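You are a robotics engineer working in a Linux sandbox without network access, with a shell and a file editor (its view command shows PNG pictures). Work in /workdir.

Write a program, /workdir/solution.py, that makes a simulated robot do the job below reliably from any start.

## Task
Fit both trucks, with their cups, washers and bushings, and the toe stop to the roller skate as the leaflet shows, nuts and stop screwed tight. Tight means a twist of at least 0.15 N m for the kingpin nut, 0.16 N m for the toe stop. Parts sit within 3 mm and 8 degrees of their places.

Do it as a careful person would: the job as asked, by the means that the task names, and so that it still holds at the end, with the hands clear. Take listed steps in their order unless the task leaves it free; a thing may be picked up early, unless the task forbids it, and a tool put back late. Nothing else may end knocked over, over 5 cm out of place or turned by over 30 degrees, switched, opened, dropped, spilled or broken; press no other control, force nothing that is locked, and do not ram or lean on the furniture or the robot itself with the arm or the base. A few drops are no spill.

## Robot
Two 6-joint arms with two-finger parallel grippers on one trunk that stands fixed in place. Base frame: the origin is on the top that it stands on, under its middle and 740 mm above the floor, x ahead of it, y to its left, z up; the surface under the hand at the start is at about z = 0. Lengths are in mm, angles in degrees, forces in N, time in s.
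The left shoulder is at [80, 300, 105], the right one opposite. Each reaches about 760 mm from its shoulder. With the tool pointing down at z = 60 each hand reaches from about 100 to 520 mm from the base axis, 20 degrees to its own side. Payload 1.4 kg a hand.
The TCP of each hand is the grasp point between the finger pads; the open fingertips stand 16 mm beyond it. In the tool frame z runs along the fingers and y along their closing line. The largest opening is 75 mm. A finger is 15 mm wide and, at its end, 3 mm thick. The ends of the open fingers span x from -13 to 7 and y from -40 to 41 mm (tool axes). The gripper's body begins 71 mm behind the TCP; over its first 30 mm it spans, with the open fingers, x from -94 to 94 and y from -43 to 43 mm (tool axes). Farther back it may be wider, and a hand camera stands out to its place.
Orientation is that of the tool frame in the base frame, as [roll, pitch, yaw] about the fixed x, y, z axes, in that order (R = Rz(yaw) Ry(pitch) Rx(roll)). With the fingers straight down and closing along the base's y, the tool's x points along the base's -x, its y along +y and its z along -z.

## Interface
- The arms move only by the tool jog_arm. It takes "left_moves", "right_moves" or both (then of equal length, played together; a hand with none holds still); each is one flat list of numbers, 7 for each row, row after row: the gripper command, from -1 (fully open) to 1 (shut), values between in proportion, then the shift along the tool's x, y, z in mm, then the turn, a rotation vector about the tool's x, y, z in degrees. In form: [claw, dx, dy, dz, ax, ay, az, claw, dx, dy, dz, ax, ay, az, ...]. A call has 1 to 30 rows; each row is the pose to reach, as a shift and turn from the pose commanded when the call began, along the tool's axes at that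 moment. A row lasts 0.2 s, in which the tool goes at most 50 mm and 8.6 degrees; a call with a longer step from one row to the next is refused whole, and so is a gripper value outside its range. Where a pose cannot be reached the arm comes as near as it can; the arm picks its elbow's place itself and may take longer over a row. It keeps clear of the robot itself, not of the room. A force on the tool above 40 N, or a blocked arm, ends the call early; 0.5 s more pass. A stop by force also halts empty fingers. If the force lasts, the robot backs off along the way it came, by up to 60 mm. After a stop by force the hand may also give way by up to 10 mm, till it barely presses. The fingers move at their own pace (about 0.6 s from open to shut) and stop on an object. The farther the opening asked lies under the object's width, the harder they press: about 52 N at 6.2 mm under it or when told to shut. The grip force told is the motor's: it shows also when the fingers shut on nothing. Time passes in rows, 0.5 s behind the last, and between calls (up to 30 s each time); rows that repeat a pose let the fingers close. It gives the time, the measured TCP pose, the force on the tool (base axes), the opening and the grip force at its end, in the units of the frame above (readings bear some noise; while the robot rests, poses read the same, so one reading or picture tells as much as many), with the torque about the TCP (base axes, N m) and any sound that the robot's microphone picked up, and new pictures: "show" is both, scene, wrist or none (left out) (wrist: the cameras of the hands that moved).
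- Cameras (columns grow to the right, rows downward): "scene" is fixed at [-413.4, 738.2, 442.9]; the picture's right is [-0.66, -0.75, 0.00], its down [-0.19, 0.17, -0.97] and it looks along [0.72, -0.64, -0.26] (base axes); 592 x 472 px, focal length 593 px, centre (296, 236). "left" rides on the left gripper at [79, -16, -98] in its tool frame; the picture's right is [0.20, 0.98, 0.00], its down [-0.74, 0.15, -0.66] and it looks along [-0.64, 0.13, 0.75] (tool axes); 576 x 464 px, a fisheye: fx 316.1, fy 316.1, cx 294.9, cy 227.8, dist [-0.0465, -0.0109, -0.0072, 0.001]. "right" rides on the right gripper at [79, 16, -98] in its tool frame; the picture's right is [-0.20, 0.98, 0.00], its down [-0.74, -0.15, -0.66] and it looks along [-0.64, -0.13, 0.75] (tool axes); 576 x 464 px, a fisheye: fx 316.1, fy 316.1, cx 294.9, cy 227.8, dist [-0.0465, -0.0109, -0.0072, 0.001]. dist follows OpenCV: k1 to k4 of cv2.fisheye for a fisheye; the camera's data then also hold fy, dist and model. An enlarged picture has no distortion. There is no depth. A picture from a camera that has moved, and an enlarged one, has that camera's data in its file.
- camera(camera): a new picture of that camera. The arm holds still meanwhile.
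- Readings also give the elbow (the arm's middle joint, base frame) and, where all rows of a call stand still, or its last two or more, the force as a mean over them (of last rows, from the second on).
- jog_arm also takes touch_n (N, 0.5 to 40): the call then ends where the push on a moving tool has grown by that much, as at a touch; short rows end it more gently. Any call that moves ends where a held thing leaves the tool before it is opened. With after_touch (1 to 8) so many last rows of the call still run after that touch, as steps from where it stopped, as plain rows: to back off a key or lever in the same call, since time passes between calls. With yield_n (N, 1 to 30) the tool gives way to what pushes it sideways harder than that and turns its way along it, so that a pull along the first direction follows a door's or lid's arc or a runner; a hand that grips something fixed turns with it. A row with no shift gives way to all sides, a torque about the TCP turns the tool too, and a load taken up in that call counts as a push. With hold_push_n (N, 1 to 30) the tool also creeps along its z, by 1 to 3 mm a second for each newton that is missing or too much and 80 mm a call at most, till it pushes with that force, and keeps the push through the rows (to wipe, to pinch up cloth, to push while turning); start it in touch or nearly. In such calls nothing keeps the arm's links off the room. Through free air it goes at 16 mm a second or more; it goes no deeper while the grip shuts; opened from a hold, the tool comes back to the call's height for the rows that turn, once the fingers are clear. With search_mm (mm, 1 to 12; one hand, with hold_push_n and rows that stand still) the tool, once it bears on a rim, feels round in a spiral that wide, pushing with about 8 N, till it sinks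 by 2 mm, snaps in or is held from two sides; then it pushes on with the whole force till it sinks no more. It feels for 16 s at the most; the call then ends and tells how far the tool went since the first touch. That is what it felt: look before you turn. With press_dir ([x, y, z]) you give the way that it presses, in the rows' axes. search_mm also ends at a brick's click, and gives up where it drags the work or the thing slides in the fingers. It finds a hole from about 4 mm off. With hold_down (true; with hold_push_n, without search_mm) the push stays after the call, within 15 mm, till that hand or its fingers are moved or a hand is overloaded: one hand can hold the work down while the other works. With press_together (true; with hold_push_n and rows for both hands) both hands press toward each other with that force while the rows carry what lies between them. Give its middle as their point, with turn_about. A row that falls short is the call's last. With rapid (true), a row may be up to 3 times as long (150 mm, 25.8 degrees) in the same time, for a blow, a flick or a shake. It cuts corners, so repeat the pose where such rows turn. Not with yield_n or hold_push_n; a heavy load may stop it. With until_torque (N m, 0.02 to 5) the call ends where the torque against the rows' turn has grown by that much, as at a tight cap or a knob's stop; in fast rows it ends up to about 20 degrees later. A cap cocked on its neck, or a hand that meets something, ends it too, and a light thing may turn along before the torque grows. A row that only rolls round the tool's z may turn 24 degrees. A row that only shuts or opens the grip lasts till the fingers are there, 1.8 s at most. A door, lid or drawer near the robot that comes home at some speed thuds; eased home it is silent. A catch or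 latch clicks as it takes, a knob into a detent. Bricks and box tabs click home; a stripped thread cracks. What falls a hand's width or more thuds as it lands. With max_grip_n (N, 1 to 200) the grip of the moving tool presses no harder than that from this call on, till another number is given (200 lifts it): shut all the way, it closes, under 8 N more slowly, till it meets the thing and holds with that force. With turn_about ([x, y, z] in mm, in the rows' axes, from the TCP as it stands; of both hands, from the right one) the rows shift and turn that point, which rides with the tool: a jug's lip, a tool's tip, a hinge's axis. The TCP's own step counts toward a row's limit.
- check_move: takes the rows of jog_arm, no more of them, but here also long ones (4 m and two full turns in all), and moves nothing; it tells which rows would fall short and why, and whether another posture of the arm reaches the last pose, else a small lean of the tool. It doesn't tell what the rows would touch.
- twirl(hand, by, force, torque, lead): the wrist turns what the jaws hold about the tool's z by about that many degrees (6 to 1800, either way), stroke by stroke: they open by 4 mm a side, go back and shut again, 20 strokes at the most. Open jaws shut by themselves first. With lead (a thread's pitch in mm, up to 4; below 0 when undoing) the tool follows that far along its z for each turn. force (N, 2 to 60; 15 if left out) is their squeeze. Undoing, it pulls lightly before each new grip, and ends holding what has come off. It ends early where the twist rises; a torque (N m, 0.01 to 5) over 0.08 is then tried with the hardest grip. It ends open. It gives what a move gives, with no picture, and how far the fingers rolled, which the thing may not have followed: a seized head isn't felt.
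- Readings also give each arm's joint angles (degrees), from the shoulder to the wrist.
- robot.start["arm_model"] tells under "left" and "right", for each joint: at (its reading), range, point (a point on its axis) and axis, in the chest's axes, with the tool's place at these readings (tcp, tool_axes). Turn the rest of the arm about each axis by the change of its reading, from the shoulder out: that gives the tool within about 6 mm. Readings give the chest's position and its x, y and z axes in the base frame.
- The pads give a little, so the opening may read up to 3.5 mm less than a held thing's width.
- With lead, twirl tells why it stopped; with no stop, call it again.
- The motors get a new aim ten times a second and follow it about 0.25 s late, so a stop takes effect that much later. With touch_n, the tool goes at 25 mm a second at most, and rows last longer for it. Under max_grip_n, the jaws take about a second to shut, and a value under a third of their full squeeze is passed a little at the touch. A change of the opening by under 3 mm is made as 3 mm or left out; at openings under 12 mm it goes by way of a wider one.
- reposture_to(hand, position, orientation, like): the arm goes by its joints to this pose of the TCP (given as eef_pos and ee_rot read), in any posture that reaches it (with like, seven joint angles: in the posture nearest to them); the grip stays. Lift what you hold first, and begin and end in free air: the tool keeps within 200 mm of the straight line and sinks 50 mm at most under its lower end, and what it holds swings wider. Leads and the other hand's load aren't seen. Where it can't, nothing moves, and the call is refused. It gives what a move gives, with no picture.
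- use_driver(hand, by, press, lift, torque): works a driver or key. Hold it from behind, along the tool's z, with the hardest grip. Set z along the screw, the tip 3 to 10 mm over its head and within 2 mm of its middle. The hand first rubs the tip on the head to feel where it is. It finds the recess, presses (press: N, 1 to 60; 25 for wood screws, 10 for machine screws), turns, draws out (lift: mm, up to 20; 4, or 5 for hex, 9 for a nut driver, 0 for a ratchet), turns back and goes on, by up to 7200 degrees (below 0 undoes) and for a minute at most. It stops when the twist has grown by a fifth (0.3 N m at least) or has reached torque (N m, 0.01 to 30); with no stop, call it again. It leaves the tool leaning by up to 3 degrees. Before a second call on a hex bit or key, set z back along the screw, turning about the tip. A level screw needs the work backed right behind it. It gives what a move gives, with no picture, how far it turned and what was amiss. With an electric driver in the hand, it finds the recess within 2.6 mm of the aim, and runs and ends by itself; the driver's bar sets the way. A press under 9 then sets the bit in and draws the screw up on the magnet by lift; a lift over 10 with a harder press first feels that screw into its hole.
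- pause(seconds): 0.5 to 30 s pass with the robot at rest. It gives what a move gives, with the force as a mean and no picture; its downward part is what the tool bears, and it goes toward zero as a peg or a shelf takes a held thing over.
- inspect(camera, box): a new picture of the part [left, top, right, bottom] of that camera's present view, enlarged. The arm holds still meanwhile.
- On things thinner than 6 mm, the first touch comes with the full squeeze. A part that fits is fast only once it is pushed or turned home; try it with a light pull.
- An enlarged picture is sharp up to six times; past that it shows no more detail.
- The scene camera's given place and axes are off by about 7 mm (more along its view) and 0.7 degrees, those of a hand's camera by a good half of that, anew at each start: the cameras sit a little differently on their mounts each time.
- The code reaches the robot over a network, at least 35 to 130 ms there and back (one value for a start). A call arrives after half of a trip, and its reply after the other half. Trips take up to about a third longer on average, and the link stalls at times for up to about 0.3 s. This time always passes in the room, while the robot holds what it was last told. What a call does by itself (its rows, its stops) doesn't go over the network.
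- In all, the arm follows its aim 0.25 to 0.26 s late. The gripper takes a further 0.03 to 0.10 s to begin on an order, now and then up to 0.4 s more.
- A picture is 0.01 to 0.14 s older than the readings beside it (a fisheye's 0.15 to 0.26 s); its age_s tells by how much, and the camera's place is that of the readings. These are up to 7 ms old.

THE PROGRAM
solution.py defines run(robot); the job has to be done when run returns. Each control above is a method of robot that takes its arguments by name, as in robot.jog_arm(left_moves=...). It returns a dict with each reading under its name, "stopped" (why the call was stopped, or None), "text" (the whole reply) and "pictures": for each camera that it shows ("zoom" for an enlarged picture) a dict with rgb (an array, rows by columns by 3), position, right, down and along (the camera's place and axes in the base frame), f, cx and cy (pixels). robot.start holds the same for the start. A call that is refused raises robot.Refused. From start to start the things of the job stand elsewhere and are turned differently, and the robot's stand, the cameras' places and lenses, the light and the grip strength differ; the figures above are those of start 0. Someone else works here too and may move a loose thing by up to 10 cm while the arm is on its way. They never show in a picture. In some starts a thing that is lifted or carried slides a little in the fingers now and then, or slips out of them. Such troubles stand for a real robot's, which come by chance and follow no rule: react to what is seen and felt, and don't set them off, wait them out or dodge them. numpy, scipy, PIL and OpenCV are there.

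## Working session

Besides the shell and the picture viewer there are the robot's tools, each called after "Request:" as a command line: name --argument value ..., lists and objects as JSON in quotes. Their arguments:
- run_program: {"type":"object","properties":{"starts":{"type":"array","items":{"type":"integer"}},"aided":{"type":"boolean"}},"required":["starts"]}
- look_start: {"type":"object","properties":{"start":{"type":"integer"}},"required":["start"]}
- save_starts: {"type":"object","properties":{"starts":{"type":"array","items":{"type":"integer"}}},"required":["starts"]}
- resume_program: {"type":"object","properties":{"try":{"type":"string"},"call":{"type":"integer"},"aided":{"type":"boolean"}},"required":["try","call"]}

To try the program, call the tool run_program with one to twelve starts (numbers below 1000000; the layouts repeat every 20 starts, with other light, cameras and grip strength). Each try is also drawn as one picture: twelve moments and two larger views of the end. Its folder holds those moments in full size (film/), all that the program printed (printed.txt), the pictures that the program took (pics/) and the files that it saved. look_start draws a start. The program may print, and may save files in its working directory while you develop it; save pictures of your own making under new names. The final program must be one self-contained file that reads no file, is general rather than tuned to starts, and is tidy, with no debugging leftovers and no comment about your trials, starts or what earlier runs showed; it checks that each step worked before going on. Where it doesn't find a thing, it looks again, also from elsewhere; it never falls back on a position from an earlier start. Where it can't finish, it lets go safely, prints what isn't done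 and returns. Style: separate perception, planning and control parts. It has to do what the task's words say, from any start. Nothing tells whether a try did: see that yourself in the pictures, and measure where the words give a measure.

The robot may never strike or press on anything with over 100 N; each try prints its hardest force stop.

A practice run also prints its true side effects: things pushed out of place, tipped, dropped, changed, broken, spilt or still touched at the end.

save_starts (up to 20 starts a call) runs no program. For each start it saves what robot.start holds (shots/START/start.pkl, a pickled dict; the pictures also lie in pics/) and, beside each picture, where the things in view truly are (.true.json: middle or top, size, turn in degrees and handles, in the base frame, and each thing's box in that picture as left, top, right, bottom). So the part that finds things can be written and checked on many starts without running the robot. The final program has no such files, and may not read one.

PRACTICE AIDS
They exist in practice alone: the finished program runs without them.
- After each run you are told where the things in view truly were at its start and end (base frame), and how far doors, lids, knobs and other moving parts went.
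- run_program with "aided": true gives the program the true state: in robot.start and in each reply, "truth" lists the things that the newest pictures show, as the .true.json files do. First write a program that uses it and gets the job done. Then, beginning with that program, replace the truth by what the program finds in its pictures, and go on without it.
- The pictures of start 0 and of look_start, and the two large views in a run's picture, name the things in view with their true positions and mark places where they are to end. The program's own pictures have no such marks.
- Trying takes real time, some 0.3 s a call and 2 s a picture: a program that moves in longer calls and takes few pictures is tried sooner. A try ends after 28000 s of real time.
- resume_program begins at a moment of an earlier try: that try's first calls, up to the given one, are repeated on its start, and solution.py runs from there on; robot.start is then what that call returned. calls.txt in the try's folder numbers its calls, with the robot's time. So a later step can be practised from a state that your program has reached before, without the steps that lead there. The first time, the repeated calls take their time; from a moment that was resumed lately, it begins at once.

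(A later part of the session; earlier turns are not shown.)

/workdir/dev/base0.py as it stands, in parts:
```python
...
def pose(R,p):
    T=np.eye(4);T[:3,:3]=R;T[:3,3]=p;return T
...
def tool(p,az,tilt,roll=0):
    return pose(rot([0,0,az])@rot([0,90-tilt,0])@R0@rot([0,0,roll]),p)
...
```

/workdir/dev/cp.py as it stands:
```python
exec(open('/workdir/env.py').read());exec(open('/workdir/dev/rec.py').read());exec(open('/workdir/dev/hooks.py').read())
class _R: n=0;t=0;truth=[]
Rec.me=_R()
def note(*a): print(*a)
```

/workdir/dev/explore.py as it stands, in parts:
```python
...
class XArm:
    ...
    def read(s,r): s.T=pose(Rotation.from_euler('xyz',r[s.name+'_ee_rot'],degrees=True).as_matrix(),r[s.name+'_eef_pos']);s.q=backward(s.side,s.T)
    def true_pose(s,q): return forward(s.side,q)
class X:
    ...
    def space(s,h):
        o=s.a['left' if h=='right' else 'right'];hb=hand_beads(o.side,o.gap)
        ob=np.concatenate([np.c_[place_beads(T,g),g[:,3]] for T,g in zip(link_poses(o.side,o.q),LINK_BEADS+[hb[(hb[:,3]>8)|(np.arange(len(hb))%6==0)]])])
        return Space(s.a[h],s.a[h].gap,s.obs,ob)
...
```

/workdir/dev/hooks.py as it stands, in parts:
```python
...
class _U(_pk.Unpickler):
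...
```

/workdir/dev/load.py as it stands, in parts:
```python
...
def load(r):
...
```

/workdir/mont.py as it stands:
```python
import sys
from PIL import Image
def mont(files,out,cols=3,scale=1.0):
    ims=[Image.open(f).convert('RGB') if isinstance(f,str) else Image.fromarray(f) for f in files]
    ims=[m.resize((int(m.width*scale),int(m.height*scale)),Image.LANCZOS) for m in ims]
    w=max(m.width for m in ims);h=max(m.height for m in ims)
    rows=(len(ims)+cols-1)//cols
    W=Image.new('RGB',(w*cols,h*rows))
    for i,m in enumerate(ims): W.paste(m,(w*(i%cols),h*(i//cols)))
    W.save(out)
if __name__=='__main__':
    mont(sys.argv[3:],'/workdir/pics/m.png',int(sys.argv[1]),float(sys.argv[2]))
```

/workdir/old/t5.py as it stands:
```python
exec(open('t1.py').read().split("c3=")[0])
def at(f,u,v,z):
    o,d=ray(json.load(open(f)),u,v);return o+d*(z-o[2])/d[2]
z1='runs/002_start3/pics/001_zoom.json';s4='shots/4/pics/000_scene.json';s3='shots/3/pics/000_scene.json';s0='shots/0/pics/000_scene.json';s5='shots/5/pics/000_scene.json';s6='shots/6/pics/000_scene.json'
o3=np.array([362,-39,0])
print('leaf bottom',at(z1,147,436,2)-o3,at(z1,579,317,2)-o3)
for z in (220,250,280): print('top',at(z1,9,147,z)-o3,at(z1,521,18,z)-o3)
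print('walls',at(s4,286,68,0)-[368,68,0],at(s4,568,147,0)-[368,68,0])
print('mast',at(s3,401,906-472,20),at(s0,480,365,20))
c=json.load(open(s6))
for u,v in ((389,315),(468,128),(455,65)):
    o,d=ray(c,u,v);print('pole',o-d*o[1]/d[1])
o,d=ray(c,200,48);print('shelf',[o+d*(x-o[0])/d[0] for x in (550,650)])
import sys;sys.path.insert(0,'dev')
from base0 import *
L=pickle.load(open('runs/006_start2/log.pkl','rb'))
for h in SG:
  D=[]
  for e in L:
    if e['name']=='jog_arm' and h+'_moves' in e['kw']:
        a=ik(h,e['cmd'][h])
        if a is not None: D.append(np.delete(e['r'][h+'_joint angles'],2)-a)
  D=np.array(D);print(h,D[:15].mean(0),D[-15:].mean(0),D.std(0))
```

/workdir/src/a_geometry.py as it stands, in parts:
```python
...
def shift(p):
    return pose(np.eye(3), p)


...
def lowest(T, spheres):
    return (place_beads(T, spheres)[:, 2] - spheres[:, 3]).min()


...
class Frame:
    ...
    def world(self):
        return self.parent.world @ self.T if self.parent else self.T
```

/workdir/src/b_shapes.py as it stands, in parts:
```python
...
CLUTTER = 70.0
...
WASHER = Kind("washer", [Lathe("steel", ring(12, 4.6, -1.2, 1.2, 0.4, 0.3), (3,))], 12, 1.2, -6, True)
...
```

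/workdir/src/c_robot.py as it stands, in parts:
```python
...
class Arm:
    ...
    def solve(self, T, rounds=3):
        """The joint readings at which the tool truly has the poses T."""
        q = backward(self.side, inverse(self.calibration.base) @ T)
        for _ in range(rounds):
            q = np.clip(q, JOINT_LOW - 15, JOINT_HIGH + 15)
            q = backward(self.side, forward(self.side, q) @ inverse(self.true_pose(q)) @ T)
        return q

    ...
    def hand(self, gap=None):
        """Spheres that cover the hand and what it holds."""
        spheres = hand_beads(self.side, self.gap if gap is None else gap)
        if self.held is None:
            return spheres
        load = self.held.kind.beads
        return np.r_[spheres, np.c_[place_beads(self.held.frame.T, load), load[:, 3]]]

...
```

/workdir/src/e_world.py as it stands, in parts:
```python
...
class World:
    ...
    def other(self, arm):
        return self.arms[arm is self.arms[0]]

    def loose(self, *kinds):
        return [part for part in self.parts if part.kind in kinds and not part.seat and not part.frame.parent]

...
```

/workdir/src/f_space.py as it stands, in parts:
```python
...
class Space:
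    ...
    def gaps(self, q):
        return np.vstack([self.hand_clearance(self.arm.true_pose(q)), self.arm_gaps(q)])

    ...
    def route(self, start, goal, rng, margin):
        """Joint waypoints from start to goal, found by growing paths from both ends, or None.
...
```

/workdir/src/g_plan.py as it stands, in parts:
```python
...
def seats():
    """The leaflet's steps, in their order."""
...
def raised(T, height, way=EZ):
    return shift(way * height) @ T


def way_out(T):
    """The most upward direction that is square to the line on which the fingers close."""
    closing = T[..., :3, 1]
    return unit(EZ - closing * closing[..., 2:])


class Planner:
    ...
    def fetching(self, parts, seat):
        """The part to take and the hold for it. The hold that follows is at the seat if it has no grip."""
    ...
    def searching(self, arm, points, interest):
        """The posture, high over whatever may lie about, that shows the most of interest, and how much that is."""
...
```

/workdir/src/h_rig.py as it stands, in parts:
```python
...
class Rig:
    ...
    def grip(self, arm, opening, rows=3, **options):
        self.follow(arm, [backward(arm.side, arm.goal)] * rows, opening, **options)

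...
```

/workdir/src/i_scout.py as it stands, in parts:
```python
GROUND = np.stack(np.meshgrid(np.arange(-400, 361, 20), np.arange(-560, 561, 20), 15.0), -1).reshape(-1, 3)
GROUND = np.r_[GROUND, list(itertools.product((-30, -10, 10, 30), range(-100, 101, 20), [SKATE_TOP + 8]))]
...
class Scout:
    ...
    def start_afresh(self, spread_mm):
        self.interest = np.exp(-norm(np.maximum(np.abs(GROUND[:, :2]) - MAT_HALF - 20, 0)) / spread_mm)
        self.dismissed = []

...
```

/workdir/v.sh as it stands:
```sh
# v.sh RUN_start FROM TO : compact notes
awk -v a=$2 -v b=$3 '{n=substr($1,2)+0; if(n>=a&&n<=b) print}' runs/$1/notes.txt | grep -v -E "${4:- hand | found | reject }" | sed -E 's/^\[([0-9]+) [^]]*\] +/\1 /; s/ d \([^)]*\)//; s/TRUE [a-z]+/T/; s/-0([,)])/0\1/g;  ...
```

```bash
cd /workdir && sed -n 1,271p src/c_robot.py
```

```text
# ======================================================================================
# The robot: kinematics, outer shape, and the error of its readings
# ======================================================================================

SIDES = {"left": 1, "right": -1}
JOINT_LOW = np.array([-148, -88, 2, -88, 2, -118.0])
JOINT_HIGH = np.array([173, 118, 154, 88, 178, 118.0])
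STIFFNESS = np.array([80, 80, 80, 10, 10, 10.0])
UPPER_ARM, FOREARM, WRIST_LINK = 264.0, (245.0, 0.0, 60.0), 74.0
FLANGE = pose(rot([0, 90, 0]), [166.25, 0, -44])


def shoulder(side):
    return np.array([60, 300 * side, 105.1])


def link_poses(side, q):
    """Poses of the five links and the tool, for joint angles of shape (..., 6)."""
    q = np.asarray(q, float)
    joints = ((shoulder(side), -side * EZ, 0), ((20, 0, 0), EY, 0), ((0, 0, UPPER_ARM), EY, 90),
              (FOREARM, EY, 0), ((WRIST_LINK, 0, 0), side * EZ, 90), ((0, 0, 0), -side * EX, 0))
    T, links = np.eye(4), []
    for i, (origin, axis, zero) in enumerate(joints):
        T = T @ pose(rot((q[..., i, None] - zero) * axis), origin)
        links.append(T)
    return links[:5] + [T @ FLANGE]


def forward(side, q):
    return link_poses(side, q)[-1]


def backward(side, T):
    """Joint angles for tool poses of shape (..., 4, 4); beyond the limits where there are none."""
    flange = T @ inverse(FLANGE)
    wrist = flange[..., :3, 3] - shoulder(side)
    swing = np.arctan2(wrist[..., 1], wrist[..., 0])
    R = rot(-swing[..., None] / DEG * EZ) @ flange[..., :3, :3]
    pitch = np.arctan2(-R[..., 2, 0], R[..., 0, 0])
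    out = norm(wrist[..., :2]) - 20 - WRIST_LINK * np.cos(pitch)
    up = wrist[..., 2] + WRIST_LINK * np.sin(pitch)
    span = np.hypot(out, up)
    cosine = (UPPER_ARM ** 2 + span ** 2 - np.dot(FOREARM, FOREARM)) / (2 * UPPER_ARM * span)
    lean = np.arctan2(out, up) - np.arccos(np.clip(cosine, -1, 1))
    droop = np.arctan2(FOREARM[2], FOREARM[0]) - np.arctan2(
        up - UPPER_ARM * np.cos(lean), out - UPPER_ARM * np.sin(lean))
    q = np.stack([-side * swing, lean, droop - lean + np.pi / 2, pitch - droop,
                  np.pi / 2 + side * np.arcsin(np.clip(R[..., 1, 0], -1, 1)),
                  side * np.arctan2(R[..., 1, 2], R[..., 1, 1])], -1) / DEG
    return np.where((np.abs(cosine) < 0.995)[..., None], q, JOINT_LOW - 90)


def slack(q):
    """How far the joints are from their nearest limit."""
    return np.minimum(q - JOINT_LOW, JOINT_HIGH - q).min(-1)


def overshoot(side, q, force):
    """How far beyond a posture the soft joints must be commanded for the pads to push with a force."""
    pads = (forward(side, q + 1e-3 * np.eye(7)[:, 1:]) @ (*PAD, 1))[:, :3]
    return (pads[1:] - pads[0]) @ force / DEG ** 2 / STIFFNESS


def aim(bearing, lean, roll=0.0):
    """Tool axes with the fingers leaning `lean` from straight down toward `bearing`."""
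    bearing, lean, roll = (np.asarray(a, float)[..., None] for a in (bearing, lean, roll))
    return rot(bearing * EZ) @ rot((180 - lean) * EY) @ rot(roll * EZ)


LINK_BEADS = [
    np.r_[beads((0, 0, -85), (0, 0, -50), 46), beads((13, -8, -7), (13, 8, -7), 49)],
    np.r_[beads((0, 0, 45), (0, 0, 220), 35), beads((0, -15, 264), (0, 15, 264), 46)],
    np.r_[beads((60, 0, 60), (215, 0, 60), 30), beads((245, -12, 60), (245, 12, 60), 36)],
    beads((55, 0, 55), (74, 0, 60), 40),
    beads((0, 0, 20), (30, 0, 0), 32),
]
LINK_SHAPES = [[Block("finger", box((group[:, :3] - group[:, 3:]).min(0), (group[:, :3] + group[:, 3:]).max(0)))]
               for group in LINK_BEADS]
MAST = [drum(shift((10, 0, 0)), 50, 0, 90), drum(pose(rot([0, -21, 0]), (27, 0, 70)), 22, 0, 520),
        slab(ORIGIN, (-190, -70, 560), (-50, 70, 720)),
        *[slab(shift(shoulder(side)), (-38, -100, -110), (38, 100, -80)) for side in (-1, 1)]]

WIDE_OPEN = 75.0
PAD = np.array([0, 0, 10.5])
TIP_CORNERS = np.array([(6, 0, 16), (-6.6, 0, 16)])
# Each section of a finger is its z, the x of its back and of its front, and its thickness.
FINGER_SECTIONS = [(14.6, -7.5, 6.1, 3), (11, -10.5, 6, 3.8), (7, -14, 6, 4.6), (2, -18.5, 6, 5.6),
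                   (-4, -24, 6, 6.8), (-11, -31, 6.5, 9), (-20, -39, 7, 13), (-33, -53, 8, 19), (-52, -90, 10, 28)]
FINGER_KNUCKLE = [(5.8, 1.05, -9.4), (5.8, 7.35, -9.4), (-28.5, 1.05, -9.4), (-28.5, 5.2, -9.4)]
FINGER_SHAPES = {sign: [
    Block("finger", np.multiply(corners, (1, sign, 1)), crease=179, weight=weight) for corners, weight in (
        (FINGER_KNUCKLE + [(x, y, 15.3) for x in (6, -6.6) for y in (-0.2, 3)], 1),
        (FINGER_KNUCKLE + [(5.4, 3.45, -57), (5.4, 27.4, -57), (-70.7, 3.45, -57), (-70.7, 17, -57)], 1),
        (box((-90, 2, -75), (9, 32, -50)), 0))] for sign in (-1, 1)}
PALM_SHAPE = [Block("finger", box((-94, -50, -100), (11, 50, -66)), weight=0),
              Lathe("finger", rod(34, -210, -100), at=shift((-44, 0, 0)), weight=0)]
CAMERA_SHAPE = [Block("finger", box((-16, -16, -26), (16, 16, -0.5)), weight=0)]


@functools.lru_cache(64)
def hand_beads(side, gap):
    """Spheres that cover the gripper and its camera, in the tool's axes."""
    lens = np.array([83, -17 * side, -103])
    rows = [beads((-44, 0, -105), (-44, 0, -150), 36), beads(lens, lens + (3, 0, -3), 21),
            beads(lens, (-15, 0, -118), 9)]
    rows += [beads((x, -34, -82), (x, 34, -82), 18) for x in (-80, -56, -32, -8)]
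    for sign in (-1, 1):
        for z, back, front, thick in FINGER_SECTIONS:
            r = thick / 2
            rows.append(beads((back + r, sign * (gap / 2 + r), z), (front - r, sign * (gap / 2 + r), z), r))
    return np.concatenate(rows)


def coarse(spheres):
    return spheres[(spheres[:, 3] > 4) | (np.arange(len(spheres)) % 5 == 0)]


def weight_moments(side, q):
    """The moment of the arm's own weight about each joint, roughly, in N m."""
    links = link_poses(side, q)
    weights = ((1, (0, 0, 150), 14), (2, (130, 0, 50), 10), (3, (60, 0, 50), 5), (5, (-40, 0, -110), 8))
    places = {k: links[k][..., :2, :] @ (*p, 1) for k, p, _ in weights}
    moments = []
    for joint, axis in enumerate((2, 1, 1, 1, 2, 0)):
        hinge = links[min(joint, 4)]
        lever = sum(newtons * (places[k] - hinge[..., :2, 3]) for k, _, newtons in weights if k >= joint)
        moments.append(lever[..., 0] * hinge[..., 1, axis] - lever[..., 1] * hinge[..., 0, axis])
    return np.stack(moments, -1) / 1000


class Calibration:
    """A Kalman filter for where the hands truly are, given what the motors read.

    The state has rows of six: the pose of the robot in the world, then for each arm the errors
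    of its stand and of its tool, and joint errors that are constant, grow with the angle, grow
    with the weight borne, follow the backlash, or hold only near the present posture.
    """

    ROBOT_SIGMA = [(0.1, 0.1, 2, 20, 20, 0.5)]
    ARM_SIGMA = [(0.2, 0.2, 0.1, 1.5, 1.5, 1.5), (0.4, 0.4, 0.4, 1, 1, 1), (1, 1, 1, 2, 2, 3),
                 (0.3, 0.3, 0.3, 0.5, 0.5, 0.5), (0.01, 0.1, 0.1, 0.5, 0.5, 0.5),
                 (0.15, 0.03, 0.03, 0.1, 0.15, 0.15), (0.1, 0.08, 0.08, 0.2, 0.25, 0.3)]
    FLOOR = np.diag(np.square([0.06, 0.06, 0.06, 0.25, 0.25, 0.25]))
    NEARBY = 25.0

    def __init__(self):
        self.origin = ORIGIN
        self.sigma = np.ravel(self.ROBOT_SIGMA + 2 * self.ARM_SIGMA)
        self.state, self.cov = np.zeros(len(self.sigma)), np.diag(self.sigma ** 2)

    @property
    def base(self):
        return from_twist(self.state[:6]) @ self.origin

    def _entries(self, side):
        return np.r_[0:6, 6 * len(self.ARM_SIGMA) * (side < 0) + np.arange(6, 6 + 6 * len(self.ARM_SIGMA))]

    def tool_pose(self, side, q, backlash, change=0.0):
        state = self.state[self._entries(side)] + change
        robot, stand, tool, zero, gain, sag, play, near = np.moveaxis(state.reshape(state.shape[:-1] + (-1, 6)), -2, 0)
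        q = q + zero + gain * (q - (20, 25, 80, 45, 90, 0)) / 60 + sag * weight_moments(side, q) + play * backlash + near
        stand = shift(shoulder(side)) @ from_twist(stand) @ shift(-shoulder(side))
        return from_twist(robot) @ self.origin @ stand @ forward(side, q) @ from_twist(tool)

    def expect(self, side, q, backlash):
        """The tool's pose, its slopes along the state, and its covariance."""
        entries = self._entries(side)
        T = self.tool_pose(side, q, backlash, 1e-3 * np.eye(len(entries) + 1)[:, 1:])
        J = np.zeros((6, len(self.state)))
        J[:, entries] = to_twist(inverse(T[0]) @ T[1:]).T / 1e-3
        return T[0], J, J @ self.cov @ J.T + self.FLOOR

    def learn(self, side, q, backlash, seen, seen_cov):
        """Takes over a tool pose that a fit has found, starting from the expected one."""
        T, J, cov = self.expect(side, q, backlash)
        gain = self.cov @ J.T @ np.linalg.inv(cov)
        self.state = self.state + gain @ to_twist(inverse(T) @ seen)
        self.cov = self.cov - gain @ (cov - seen_cov) @ gain.T

    def doubt(self, side):
        """Gives an arm back some of its first uncertainty."""
        entries = self._entries(side)[6:]
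        self.cov = self.cov.copy()
        self.cov[entries, entries] += 0.5 * self.sigma[entries] ** 2

    def travel(self, side, degrees):
        """Forgets what held only near the former posture."""
        near, kept = self._entries(side)[-6:], np.exp(-degrees / self.NEARBY)
        self.state[near] *= kept
        self.cov[near] *= kept
        self.cov[:, near] *= kept
        self.cov[near, near] += (1 - kept ** 2) * self.sigma[near] ** 2


def read_pose(reply, name):
    R = Rotation.from_euler("xyz", reply[name + "_ee_rot"], degrees=True).as_matrix()
    return pose(R, reply[name + "_eef_pos"])


def camera_pose(data):
    R = Rotation.from_matrix(np.transpose([data["right"], data["down"], data["along"]])).as_matrix()
    return pose(R, data["position"])


class Arm:
    """What is known of one arm. `goal` is the commanded pose, in the terms of the readings; `adrift`, it is in doubt."""

    def __init__(self, name, start, calibration):
        self.name, self.side, self.calibration = name, SIDES[name], calibration
        self.goal, self.adrift, self.opening = read_pose(start, name), False, WIDE_OPEN
        self.backlash, self.lag = np.zeros(6), np.zeros(6)
        self.tool = Frame(ORIGIN)
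        self.camera = Frame(inverse(self.goal) @ camera_pose(start["pictures"][name]), parent=self.tool)
        self.lens, self.cast = Lens(start["pictures"][name]), np.zeros(2)
        self.fingers = {sign: Frame(ORIGIN, parent=self.tool) for sign in (-1, 1)}
        self.q, self.held = backward(self.side, self.goal), None
        self.read(start)

    def read(self, reply):
        q = backward(self.side, read_pose(reply, self.name))
        self.gap = reply[self.name + "_finger_gap"]
        self.force, self.torque = (np.array(reply[self.name + key]) for key in ("_ft_force", "_wrist_torque"))
        self.calibration.travel(self.side, max(np.abs(q - self.q).max() - 1, 0.2))
        self.q = q
        self.refresh()

    def refresh(self):
        T, _, cov = self.calibration.expect(self.side, self.q, self.backlash)
        self.tool.expect(T, cov)
        for sign, finger in self.fingers.items():
            finger.T = shift(EY * sign * self.gap / 2)

    def learn(self, fit):
        self.calibration.learn(self.side, self.q, self.backlash, self.tool.T, fit.covariance(self.tool))

    def true_pose(self, q):
        return self.calibration.tool_pose(self.side, q, self.backlash)

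    def solve(self, T, rounds=3):
        """The joint readings at which the tool truly has the poses T."""
        q = backward(self.side, inverse(self.calibration.base) @ T)
        for _ in range(rounds):
            q = np.clip(q, JOINT_LOW - 15, JOINT_HIGH + 15)
            q = backward(self.side, forward(self.side, q) @ inverse(self.true_pose(q)) @ T)
        return q

    def scene(self):
        return [(PALM_SHAPE, self.tool), (CAMERA_SHAPE, self.camera),
                *[(FINGER_SHAPES[sign], finger) for sign, finger in self.fingers.items()]]

    def links(self):
        """The arm without its hand, roughly, as a scene."""
        return [(shape, Frame(self.calibration.base @ T)) for shape, T in zip(LINK_SHAPES, link_poses(self.side, self.q))]

    def hand(self, gap=None):
        """Spheres that cover the hand and what it holds."""
        spheres = hand_beads(self.side, self.gap if gap is None else gap)
        if self.held is None:
            return spheres
        load = self.held.kind.beads
        return np.r_[spheres, np.c_[place_beads(self.held.frame.T, load), load[:, 3]]]

    def body(self, q):
        """Spheres that cover the whole arm in the world, at one posture or several."""
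        links = [self.calibration.base @ T for T in link_poses(self.side, np.atleast_2d(q))[:5]]
        links.append(self.true_pose(np.atleast_2d(q)))
        return np.concatenate([np.c_[centres, group[:, 3]]
                               for T, group in zip(links, LINK_BEADS + [coarse(self.hand())])
                               for centres in place_beads(T, group)])
```

```bash
cd /workdir && sh v.sh 024_start84 556 680 ' hand ' | head -90; cat t5.py | head -30; cat env.py
```

```text
557 held 21.1 (-0.3,.4,.3,.1,-0.1,-0.1) (0)
558 INJECT was(14.2,-46.7,284.0) t25
560 TROUBLE the left arm was stopped: injected _pl place travel follow
560 letgo was(12.2,-45.5,283.0) t24 F (0,0,0) .6
561 LOSE was(12.2,-45.5,283.0) t24
564 reject .15 was(-97.2,-245.2,23.1) t1 (0) T(37,90,8) t0
565 reject .00 bus(-290.7,-53.0,10.5) t91 (0) T(165,42,8) t0
566 reject .02 bus(-403.2,-262.4,11.9) t49 (0) T(343,107,19) t0
567 reject .01 bus(-243.5,-236.7,10.4) t90 (0) T(184,82,21) t0
568 reject .26 was(-285.8,-280.6,.8) t8 (0) T(226,126,30) t0
569 reject .20 cup(-421.5,-273.0,10.8) t44 (0) T(362,118,20) t0
570 reject .11 cup(-472.0,-241.4,8.0) t2 (0) T(346,230,10) t0
571 reject .31 cup(-351.1,-73.3,11.1) t46 (0) T(225,62,7) t0
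575 reject .09 was(-101.7,-244.6,22.9) t1 (0) T(42,90,8) t0
576 reject .00 was(-118.0,94.8,1.3) t0 (0) T(15,96,17) t0
577 reject .15 cup(-124.0,-225.0,19.5) t95 (0) T(64,70,12) t0
578 reject .21 cup(-123.1,-252.4,19.5) t6 (0) T(63,97,11) t0
579 reject .01 was(-122.1,-104.6,1.2) t0 (0) T(62,-50,30) t0
580 reject .16 cup(-92.2,-191.2,19.5) t89 (0) T(32,36,11) t0
581 reject .12 cup(-303.2,-73.1,11.0) t47 (0) T(177,62,7) t0
582 reject .28 cup(-141.5,-137.7,10.2) t66 (0) T(82,-17,21) t0
585 reject .00 bus(-205.9,-147.4,10.6) t90 (0) T(146,-8,20) t0
586 reject .00 bus(-299.7,-3.9,11.6) t45 (0) T(174,-7,6) t0
587 reject .00 bus(-251.1,-78.1,10.5) t90 (0) T(125,67,8) t0
588 reject .03 bus(-294.8,-38.6,12.2) t46 (0) T(169,28,6) t0
589 reject .35 cup(122.1,-238.7,19.8) t87 (0) T(-182,84,11) t0
590 found .58 was(94.9,97.9,11.9) t3 (0) T(0,-4,1) t0
590 NUDGE was(94.9,97.9,11.9) t3
590 LOSE was(94.9,97.9,11.9) t3
590 TROUBLE a washer lay where it can't be gripped run run fit fetch
593 reject .15 cup(95.5,-1.1,19.6) t91 (0) T(0,95,-7) t0
594 reject .16 was(94.2,92.9,12.7) t2 (0) T(1,1,0) t0
595 reject .22 cup(56.6,221.7,19.9) t6 (0) T(38,-128,-7) t0
596 reject .00 was(46.7,-29.4,13.2) t1 (0) T(48,123,0) t0
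599 reject .12 was(-89.1,296.9,23.0) t1 (0) T(19,-8,-10) t180
600 reject .17 was(-94.9,246.2,22.9) t2 (0) T(25,43,-10) t180
601 found .54 was(96.2,92.7,11.4) t4 (0) T(-1,1,2) t0
601 NUDGE was(96.2,92.7,11.4) t4
601 LOSE was(96.2,92.7,11.4) t4
601 TROUBLE a washer lay where it can't be gripped run run fit fetch
604 reject .15 was(-92.2,248.0,23.2) t1 (0) T(22,41,-10) t180
605 reject .09 cup(97.3,-34.8,20.7) t94 (0) T(-2,129,-8) t0
606 reject .16 was(-411.7,-79.1,3.0) t7 (0) T(286,68,15) t0
607 found .66 was(95.1,93.1,12.5) t4 (0) T(0,1,1) t0
607 NUDGE was(95.1,93.1,12.5) t4
607 LOSE was(95.1,93.1,12.5) t4
607 TROUBLE a washer lay where it can't be gripped run run fit fetch
609 LOSE nut(-105.4,191.5,20.4) t1
610 reject .10 cup(107.3,-0.7,19.6) t86 (0) T(-12,95,-7) t0
611 found .57 was(95.3,93.3,12.0) t0 (0) T(0,1,1) t0
611 NUDGE was(95.3,93.3,12.0) t0
611 LOSE was(95.3,93.3,12.0) t0
611 TROUBLE a washer lay where it can't be gripped run run fit fetch
614 reject .15 was(-92.2,296.9,22.9) t1 (0) T(22,-8,-10) t180
615 reject .13 was(-92.0,245.6,23.0) t0 (0) T(22,43,-10) t180
616 found .53 nut(-103.0,190.4,17.9) t1 (7) T(0,1,0) t0
617 found .54 was(94.7,92.6,14.0) t5 (0) T(0,1,-1) t0
617 PICK was(94.7,92.6,14.0) t5 left cost 5.0 lean 53 w24 o34 
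618 TROUBLE the left arm has no way to go fetch pick approach travel
618 PICK was(94.7,92.6,14.0) t5 left cost 8.0 lean 53 w24 o34 
618 TROUBLE the left arm has no way to go fetch pick approach travel
618 PICK was(94.7,92.6,14.0) t5 left cost 11.0 lean 53 w24 o34 
618 TROUBLE the left arm has no way to go fetch pick approach travel
618 PICK was(94.7,92.6,14.0) t5 left cost 13.8 lean 46 w24 o34 
618 TROUBLE the left arm has no way to go fetch pick approach travel
618 PICK was(94.7,92.6,14.0) t5 left cost 12.4 lean -15 w24 o34 DETOUR (-124,377,1)
621 part .73 was(94.6,93.6,12.1) t3 T(0,0,1) t0
625 part .67 was(94.3,94.3,12.5) t3 T(1,0,1) t0
632 held 21.3 (-0.8,-0.4,.0,-0.3,-0.2,1.5) (0)
638 letgo was(-124.5,377.7,1.3) t1 F (0,0,2) 21.3
642 part .54 was(-124.1,377.7,1.3) t1 T(0,-1,0) t0
642 NUDGE was(-69.0,289.3,11.7) t1
642 LOSE was(-69.0,289.3,11.7) t1
642 TROUBLE a washer lay where it can't be gripped run run fit fetch
645 reject .07 toe(184.7,508.6,27.2) t47 (0) T(-255,-220,-14) t180
646 reject .28 cup(160.3,525.2,10.7) t40 (0) T(-284,-148,-10) t0
647 found .55 was(-69.1,289.3,11.7) t1 (0) T(-1,0,1) t180
647 NUDGE was(-69.1,289.3,11.7) t1
647 LOSE was(-69.1,289.3,11.7) t1
647 TROUBLE a washer lay where it can't be gripped run run fit fetch
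650 reject .09 was(-94.4,301.4,23.0) t1 (0) T(24,-12,-10) t180
651 reject .10 was(-94.7,248.8,23.5) t2 (0) T(25,40,-10) t180
652 reject .01 toe(186.7,515.5,18.5) t1 (0) T(-311,-139,-18) t0
653 reject .41 was(-74.5,290.0,21.6) t6 (0) T(5,-1,-9) t180
654 reject .24 cup(165.5,532.3,7.3) t85 (0) T(-289,-155,-6) t0
655 found .55 was(-122.7,378.3,-0.6) t4 (0) T(-1,-1,2) t0
659 reject .11 was(-100.3,-243.8,22.9) t2 (0) T(40,89,8) t0
660 reject .13 was(-100.2,-297.4,23.0) t0 (0) T(40,142,8) t0
661 reject .01 bus(-247.5,-180.8,11.5) t44 (0) T(187,26,19) t0
662 reject .24 cup(-303.7,135.8,10.8) t44 (0) T(201,55,7) t0
exec(open('dev/cp.py').read())
import time
n,f=_U(open('runs/017_start51/cp_0028.pkl','rb')).load()
for p in f.world.parts: p.nut_odds=0.0
def follow(arm,w,opening=None,**o):
    arm.q=np.array(w[-1]);arm.goal=forward(arm.side,arm.q);arm.refresh();print('  follow',arm.name,len(w),arm.q.round())
f.rig.follow=follow
L,R=f.world.arms
for arm in (L,R):
    t=time.time();q,g=f.planner.searching(arm,GROUND,f.scout.interest);f.rig.travel(arm,q,WIDE_OPEN);print(g,time.time()-t)
seat=seats()[0]
part,hold=f.planner.fetching(f.world.loose(CUP),seat)
arm,T=hold.arm,hold.pose@hold.grip.pose
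P=arm.solve(np.array([raised(T,hold.lift,way_out(T)),T]))
t=time.time();f.rig.make_way(arm,P);f.rig.travel(arm,P[0],hold.opening);print(time.time()-t)
f.rig.rise(arm)
print(f.planner.screwing(seats()[-1])[0])
import glob as _g
for _f in sorted(_g.glob('/workdir/src/*.py'))+['/workdir/dev/viz.py','/workdir/dev/load.py','/workdir/dev/bundle.py']: exec(compile(open(_f).read(),_f,'exec'))
```

```bash
cd /workdir && cat dev/load.py | head -40; cat > t9.py <<'E'
exec(open('dev/cp.py').read())
import time,sys
def log(run):
    f=open('runs/%s/log.pkl'%run,'rb');L={}
    while 1:
        try: e=_pk.load(f)
        except EOFError: break
        L[e['n']]=e
    return L
L=log('024_start84')
n,f=_U(open('runs/024_start84/cp_0545.pkl','rb')).load()
for a in f.world.arms: a.read(L[618]['r']);print(a.q)
part=f.world.loose(WASHER)[0];part.frame.T=shift((94.7,92.6,14.0))
seat=seats()[10]
part,hold=f.planner.fetching([part],seat)
arm,T=hold.arm,hold.pose@hold.grip.pose
P=arm.solve(np.array([raised(T,hold.lift,way_out(T)),T]));print(hold.cost,hold.lift,P,T)
gap=max(arm.gap,hold.opening);print(gap)
level=min(lowest(arm.true_pose(e),arm.hand(gap)) for e in (arm.q,P[0]))
sp=f.planner.space(arm,gap,other=f.world.other(arm).q,clutter=np.clip(level-3,35,CLUTTER))
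print(level,sp.gaps(np.array([arm.q,P[0]])).T)
E
python3 t9.py
```

```text
import pickle,glob,sys,time,json,os
sys.path.insert(0,'/workdir')
from mont import mont
np.set_printoptions(precision=2,suppress=True,linewidth=200)
class LazyPic(dict):
    def __getitem__(s,k):
        return cv2.imread(dict.__getitem__(s,'file'))[...,::-1].copy() if k=='rgb' else dict.__getitem__(s,k)
def rundir(r): return glob.glob('/workdir/runs/%03d_*'%r)[0] if isinstance(r,int) else r
def load(r):
    d=rundir(r);L=[]
    with open(d+'/log.pkl','rb') as f:
        while True:
            try: L.append(pickle.load(f))
            except EOFError: break
    if isinstance(L[0],list): L=[dict(e,r=dict(e['r'],pictures=e['pics'])) for e in L[0] if 'pics' in e]
    F={c:sorted(glob.glob(d+'/pics/*_%s.png'%c),key=lambda f:int(os.path.basename(f).split('_')[0])) for c in ('left','right','scene','zoom')}
    for e in L[::-1]:
        if isinstance(e['r'],dict):
            for c,p in list(e['r']['pictures'].items()): e['r']['pictures'][c]=LazyPic(p,file=F[c].pop() if F[c] else None)
    return L
def campose(p): return pose(Rotation.from_matrix(np.array([p['right'],p['down'],p['along']]).T).as_matrix(),p['position'])
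def readpose(r,h): return pose(Rotation.from_euler('xyz',r[h+'_ee_rot'],degrees=True).as_matrix(),r[h+'_eef_pos'])
[-7.78 17.74 79.82 72.78 67.27 63.11]
[-10.08   0.16  94.9   74.84  89.7    0.02]
11.81652102282925 85.0 [[ 6.42 30.88 71.06 75.84 73.17 93.36]
 [ 6.47 33.29 86.89 57.51 73.17 93.4 ]] [[-0.1  -0.99 -0.03 94.98]
 [-0.96  0.1  -0.26 95.3 ]
 [ 0.26  0.   -0.97 30.46]
 [ 0.    0.    0.    1.  ]]
75.0
98.30819068907631 [[ 40.    40.    40.    40.    40.   255.95 189.14 381.5  323.77 488.95 541.34 596.77 577.4  461.17]
 [ -7.06  36.94  40.    40.    40.   285.94 186.96 403.05 345.11 468.72 489.78 492.17 486.1  370.09]]
```

```bash
cd /workdir && ls runs/024_start90 | grep cp_ | tail -1; cat > t9.py <<'E'
exec(open('dev/cp.py').read())
import time,sys,glob
def log(run):
    f=open('runs/%s/log.pkl'%run,'rb');L={}
    while 1:
        try: e=_pk.load(f)
        except EOFError: break
        L[e['n']]=e
    return L
L=log('024_start90')
n,f=_U(open(sorted(glob.glob('runs/024_start90/cp_*'))[-1],'rb')).load()
for k in (1094,1104):
  for a in f.world.arms: a.read(L[k-1]['r']);print(a.q,a.tool.T[:3,3])
  arm=f.world.arms[1]
  f.scout.start_afresh(150)
  q,g=f.planner.searching(arm,GROUND,f.scout.interest)
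  gap=75
  level=min(lowest(arm.true_pose(e),arm.hand(gap)) for e in (arm.q,q))
  sp=f.planner.space(arm,gap,other=f.world.other(arm).q,clutter=np.clip(level-3,35,CLUTTER))
  print(q,level,sp.gaps(np.array([arm.q,q])).T)
  for m in (18,12,7):
    t=time.time();print(sp.route(arm.q,q,f.planner.rng,m),time.time()-t)
for k in range(1040,1104):
    if L[k]['name']=='jog_arm': print(k,list(L[k]['kw']),L[k]['r']['left_joint angles'],L[k]['r']['right_joint angles'])
E
python3 t9.py
```

```text
cp_0903.pkl
[ 14.28  38.55  58.61  58.13  42.02 103.17] [141.84 103.83 201.68]
[-238. -178.  -88. -178.  -88. -208.] [-460.2    76.28 -178.62]
[-40.07  -9.14 109.43  79.01  57.43  63.7 ] -266.67718375825825 [[ 11.46 -70.17  25.28  40.    32.1  160.64 115.8  177.95 162.04 479.03 323.55 383.01 362.8  283.84]
 [ 40.    40.    40.    40.    40.   137.86 131.65 263.08 208.21 444.35 472.69 493.57 464.58 363.33]]
None 4.976147890090942
None 4.618962287902832
None 6.389986038208008
[ 48.19 -16.87 104.19  65.33  75.29 110.63] [-171.99   96.87  234.97]
[-238. -178.  -88. -178.  -88. -208.] [-460.2    76.28 -178.62]
[-56.43  -7.64 117.81  80.48  53.63  33.72] -266.67718382547025 [[ 11.46 -70.17  25.28  40.    32.1  160.64 115.8  177.95 162.04 316.54 323.55 383.01 362.8  283.84]
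 [ 40.    40.    40.    40.    40.    97.52  92.34 225.43 173.27 209.67 292.99 470.52 417.91 314.83]]
None 3.792841672897339
None 3.9470715522766113
None 4.57916522026062
1041 ['right_moves'] [20.0, -9.0, 0.0, 89.9, 73.2, 51.1, 80.0] [-99.8, -33.3, 0.0, 120.7, 73.4, 84.6, 90.3]
1043 ['left_moves'] [-1.1, 12.0, 0.0, 90.0, 77.5, 67.2, 85.7] [-99.8, -33.3, 0.0, 120.7, 73.4, 84.6, 90.3]
1045 ['right_moves'] [-1.1, 12.0, 0.0, 90.0, 77.5, 67.2, 85.7] [-5.2, 40.8, 0.0, 61.0, 59.7, 39.6, 96.7]
1047 ['left_moves'] [-53.5, 2.1, 0.0, 105.8, 71.1, 68.3, 59.2] [-5.3, 40.9, 0.0, 61.0, 59.7, 39.6, 96.7]
1049 ['right_moves'] [-53.5, 2.1, 0.0, 105.8, 71.1, 68.3, 59.2] [-18.8, 10.1, 0.0, 116.7, 75.9, 36.5, 58.3]
1051 ['right_moves'] [-53.5, 2.1, 0.0, 105.8, 71.1, 68.3, 59.2] [-50.5, 5.8, 0.0, 97.8, 77.5, 69.1, 26.8]
1053 ['right_moves'] [-53.5, 2.1, 0.0, 105.8, 71.1, 68.3, 59.2] [61.7, -25.7, 0.0, 125.3, 75.9, 64.9, 54.6]
1055 ['left_moves'] [22.2, 7.8, 0.0, 71.9, 81.2, 67.9, 97.4] [61.7, -25.7, 0.0, 125.3, 75.9, 64.9, 54.6]
1057 ['right_moves'] [22.3, 7.8, 0.0, 71.9, 81.2, 68.0, 97.4] [-41.4, -0.4, 0.0, 86.1, 71.6, 83.9, 24.9]
1059 ['left_moves'] [-90.4, -7.8, 0.0, 111.2, 84.8, 74.2, 31.1] [-41.3, -0.4, 0.0, 86.1, 71.6, 83.9, 24.9]
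1061 ['left_moves'] [-14.4, 18.0, 0.0, 75.6, 67.9, 94.7, -53.5] [-41.4, -0.4, 0.0, 86.1, 71.6, 83.9, 24.9]
1062 ['left_moves'] [1.3, 23.1, 0.0, 68.8, 63.8, 99.0, -72.2] [-41.4, -0.4, 0.0, 86.1, 71.6, 83.9, 24.9]
1064 ['right_moves'] [1.2, 23.1, 0.0, 68.8, 63.9, 99.0, -72.2] [-4.3, 65.9, 0.0, 24.2, 60.3, 29.2, 103.1]
1066 ['left_moves'] [-0.1, 3.7, 0.0, 88.7, 79.4, 98.1, -108.9] [-4.3, 65.9, 0.0, 24.2, 60.3, 29.2, 103.2]
1068 ['left_moves'] [57.4, -9.7, 0.0, 109.1, 81.6, 113.8, -111.6] [-4.3, 65.9, 0.0, 24.2, 60.3, 29.2, 103.2]
1070 ['left_moves'] [89.1, 31.8, 0.0, 59.6, 57.3, 128.3, -79.6] [-4.3, 65.9, 0.0, 24.2, 60.3, 29.2, 103.2]
1072 ['left_moves'] [75.7, -4.3, 0.0, 103.3, 65.7, 101.1, -101.3] [-4.3, 65.9, 0.0, 24.2, 60.3, 29.2, 103.2]
1074 ['left_moves'] [32.0, -6.6, 0.0, 107.9, 68.5, 111.0, -107.8] [-4.3, 65.9, 0.0, 24.2, 60.3, 29.2, 103.2]
1076 ['left_moves'] [72.4, 2.6, 0.0, 74.4, 83.1, 120.5, -107.3] [-4.3, 65.9, 0.0, 24.2, 60.3, 29.2, 103.1]
1078 ['left_moves'] [81.8, 42.3, 0.0, 49.5, 71.5, 116.5, -71.8] [-4.3, 65.9, 0.0, 24.2, 60.3, 29.2, 103.1]
1080 ['left_moves'] [23.4, 31.1, 0.0, 60.8, 34.4, 49.7, 41.7] [-4.3, 65.9, 0.0, 24.2, 60.3, 29.2, 103.2]
1081 ['left_moves'] [17.4, 38.5, 0.0, 71.5, 29.3, 33.3, 65.0] [-4.3, 65.9, 0.0, 24.2, 60.3, 29.2, 103.2]
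1083 ['left_moves'] [14.6, 9.8, 0.0, 89.1, 77.0, 66.0, 98.5] [-4.3, 65.9, 0.0, 24.2, 60.3, 29.2, 103.2]
1085 ['left_moves'] [60.3, 31.7, 0.0, 42.4, 76.3, 79.5, 91.3] [-4.3, 65.9, 0.0, 24.2, 60.3, 29.2, 103.2]
1087 ['left_moves'] [73.5, 33.0, 0.0, 56.3, 73.0, 74.8, 89.5] [-4.3, 65.9, 0.0, 24.2, 60.3, 29.2, 103.2]
1089 ['left_moves'] [-16.8, 2.4, 0.0, 99.0, 73.9, 79.2, 65.4] [-4.3, 65.9, 0.0, 24.2, 60.3, 29.2, 103.2]
1091 ['left_moves'] [3.8, 11.6, 0.0, 82.6, 68.8, 49.5, 94.2] [-4.3, 65.9, 0.0, 24.2, 60.3, 29.2, 103.2]
1093 ['left_moves'] [14.3, 38.5, 0.0, 58.7, 58.1, 42.0, 103.2] [-4.3, 65.9, 0.0, 24.2, 60.3, 29.2, 103.2]
1095 ['left_moves'] [-4.0, 13.2, 0.0, 106.0, 54.5, 34.7, 79.3] [-4.3, 65.9, 0.0, 24.2, 60.3, 29.2, 103.2]
1097 ['left_moves'] [64.0, 22.3, 0.0, 55.5, 83.6, 88.2, 71.8] [-4.3, 65.9, 0.0, 24.2, 60.3, 29.2, 103.2]
1099 ['left_moves'] [-43.2, 10.1, 0.0, 109.5, 75.3, 45.2, 60.3] [-4.3, 65.9, 0.0, 24.2, 60.3, 29.2, 103.2]
1101 ['left_moves'] [72.3, 30.8, 0.0, 66.1, 34.0, 75.7, 89.2] [-4.3, 65.9, 0.0, 24.2, 60.3, 29.2, 103.2]
1103 ['left_moves'] [48.1, -16.9, 0.0, 104.1, 65.4, 75.2, 110.6] [-4.3, 65.9, 0.0, 24.2, 60.3, 29.2, 103.2]
```

```bash
cd /workdir && grep -E "tru|STEP" runs/024_start79/notes.txt | cut -c1-160 | head -70; ls runs/024_start79 | grep -v ov_ | head -40; ls runs/024_start79/pics | wc -l
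```

```text
[7 5s 20]  found 0.59 tru(-16.4,373.5,32.0) t15 (0) TRUE tru(1,-0,-2) t15
[15 5s 50]  found 0.55 tru(123.6,-260.1,19.9) t19 (0) TRUE tru(0,-0,-2) t19
[28 21s 88] STEP rear cup
[52 65s 144]  reject 0.19 cup(90.8,-258.8,19.9) t94 (0) TRUE tru(33,-14,2) t19
[82 114s 233] STEP front cup
[117 179s 340] STEP rear lower washer
[119 190s 355] LOSE tru(-16.4,373.5,32.0) t15
[120 190s 357]  reject 0.16 toe(45.1,463.9,28.4) t41 (0) TRUE tru(34,-33,3) t56
[121 190s 359]  reject 0.21 toe(107.0,378.1,27.0) t45 (0) TRUE tru(-28,53,4) t56
[149 226s 417] STEP front lower washer
[153 238s 433]  reject 0.14 toe(40.1,453.1,27.9) t41 (0) TRUE tru(39,-22,3) t56
[154 238s 435]  reject 0.13 toe(119.9,386.0,21.1) t92 (0) TRUE tru(-41,45,10) t56
[179 273s 497] STEP rear lower bushing
[183 286s 515]  reject 0.20 toe(54.2,486.5,31.0) t45 (0) TRUE tru(25,-55,0) t56
[184 286s 517]  reject 0.16 toe(110.3,394.2,21.2) t85 (0) TRUE tru(-31,37,10) t56
[212 326s 574] STEP front lower bushing
[254 400s 687] STEP rear truck
[261 417s 707]  found 0.63 tru(92.8,441.5,3.1) t62 (0) TRUE tru(-9,-7,16) t56
[261 417s 708] PICK tru(92.8,441.5,3.1) t62 left cost 5.4 lean 64 w15 o29 
[265 427s 717]  part 0.58 tru(92.0,440.8,4.0) t60 TRUE tru(-7,-6,15) t56
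[269 432s 724]  part 0.51 tru(93.9,441.5,5.0) t56 TRUE tru(-9,-6,15) t56
[275 441s 732] PICK tru(93.9,441.5,5.0) t56 left cost 7.6 lean 64 w15 o29 
[278 442s 736]  part 0.57 tru(94.8,443.8,4.9) t55 TRUE tru(-10,-8,15) t56
[281 446s 741]  part 0.48 tru(94.3,442.5,4.9) t56 TRUE tru(-9,-7,15) t56
[287 455s 749] PICK tru(94.3,442.5,4.9) t56 left cost 10.3 lean 88 w15 o29 
[290 457s 753]  part 0.47 tru(94.5,442.5,4.0) t57 TRUE tru(-10,-6,16) t56
[293 461s 758]  part 0.40 tru(95.7,443.4,5.3) t54 TRUE tru(-11,-7,15) t56
[297 468s 765] PICK tru(95.7,443.4,5.3) t54 left cost 11.9 lean 56 w15 o29 
[300 471s 769]  part 0.58 tru(97.1,446.2,4.6) t57 TRUE tru(-9,-8,15) t56
[303 475s 776]  part 0.53 tru(98.6,445.6,5.9) t53 TRUE tru(-10,-7,14) t56
[307 482s 784] PICK tru(98.6,445.6,5.9) t53 left cost 14.2 lean 88 w15 o29 
[310 486s 789]  part 0.47 tru(100.7,446.6,5.1) t51 TRUE tru(-11,-8,15) t56
[310 486s 792] TROUBLE a truck lies otherwise than it seemed fit fetch pick confirm
[310 486s 794] PICK tru(103.4,448.5,6.4) t43 left cost 15.0 lean 88 w15 o29 
[313 491s 801]  part 0.50 tru(104.5,449.1,6.8) t41 TRUE tru(-13,-9,15) t56
[313 491s 803] TROUBLE a truck lies otherwise than it seemed fit fetch pick confirm
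[313 491s 808] PICK tru(112.4,454.6,15.7) t12 left cost 14.5 lean 56 w15 o29 
[316 496s 813]  part 0.53 tru(111.7,454.2,14.9) t15 TRUE tru(-18,-13,13) t56
[320 502s 821]  part 0.37 tru(113.0,454.8,15.6) t16 TRUE tru(-18,-12,12) t56
[325 510s 829] PICK tru(113.0,454.8,15.6) t16 left cost 18.1 lean 56 w15 o29 
[328 512s 834]  part 0.53 tru(115.1,455.9,15.3) t13 TRUE tru(-19,-12,13) t56
[331 517s 840]  part 0.38 tru(115.6,456.1,17.1) t11 TRUE tru(-20,-12,11) t56
[337 526s 852] PICK tru(115.6,456.1,17.1) t11 left cost 20.1 lean 56 w15 o29 
[340 529s 856]  part 0.52 tru(117.5,455.1,16.8) t10 TRUE tru(-20,-12,12) t56
[344 534s 865]  part 0.38 tru(117.7,455.2,17.8) t10 TRUE tru(-20,-13,11) t56
[349 542s 875] PICK tru(117.7,455.2,17.8) t10 left cost 22.6 lean 56 w15 o29 
[352 546s 879]  part 0.50 tru(119.3,456.9,16.9) t9 TRUE tru(-19,-14,12) t56
[355 550s 886]  part 0.37 tru(119.3,456.0,17.9) t10 TRUE tru(-19,-13,11) t56
[361 560s 898] PICK tru(119.3,456.0,17.9) t10 left cost 25.1 lean 56 w15 o29 
[364 562s 903]  part 0.50 tru(119.8,457.2,17.1) t9 TRUE tru(-19,-14,12) t56
[368 568s 909]  part 0.37 tru(119.4,456.9,17.1) t12 TRUE tru(-19,-14,11) t56
[373 576s 919] PICK tru(119.4,456.9,17.1) t12 left cost 27.8 lean 44 w15 o29 
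[376 579s 925]  part 0.51 tru(119.5,457.3,16.0) t12 TRUE tru(-19,-14,12) t56
[380 585s 933]  part 0.42 tru(119.4,457.5,16.7) t11 TRUE tru(-19,-14,12) t56
[384 590s 938] TROUBLE the rear truck couldn't be fitted <module> run run fit
calls.txt
cp_0028.pkl
cp_0082.pkl
cp_0117.pkl
cp_0149.pkl
cp_0179.pkl
cp_0212.pkl
cp_0254.pkl
film
film.png
learn.pkl
log.pkl
notes.txt
pics
printed.txt
solution.py
306
```

```bash
cd /workdir && ls runs/024_start79/ov_026* runs/024_start79/ov_031*; ls runs/024_start79/film; python3 mont.py 3 0.8 runs/024_start79/ov_0261_id.jpg runs/024_start79/ov_0265_part0.jpg runs/024_start79/ov_0269_part0.jpg runs/024_start79/ov_0264_hand0.jpg runs/024_start79/ov_0316_part0.jpg runs/024_start79/ov_0260_hand0.jpg
```

```text
runs/024_start79/ov_0260_hand0.jpg
runs/024_start79/ov_0261_id.jpg
runs/024_start79/ov_0264_hand0.jpg
runs/024_start79/ov_0265_part0.jpg
runs/024_start79/ov_0269_part0.jpg
runs/024_start79/ov_0310_part0.jpg
runs/024_start79/ov_0312_hand0.jpg
runs/024_start79/ov_0313_part0.jpg
runs/024_start79/ov_0315_hand0.jpg
runs/024_start79/ov_0316_part0.jpg
00_0s.png
01_21s.png
02_48s.png
03_81s.png
04_109s.png
05_144s.png
06_190s.png
07_238s.png
08_304s.png
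09_407s.png
10_505s.png
11_596s.png
```

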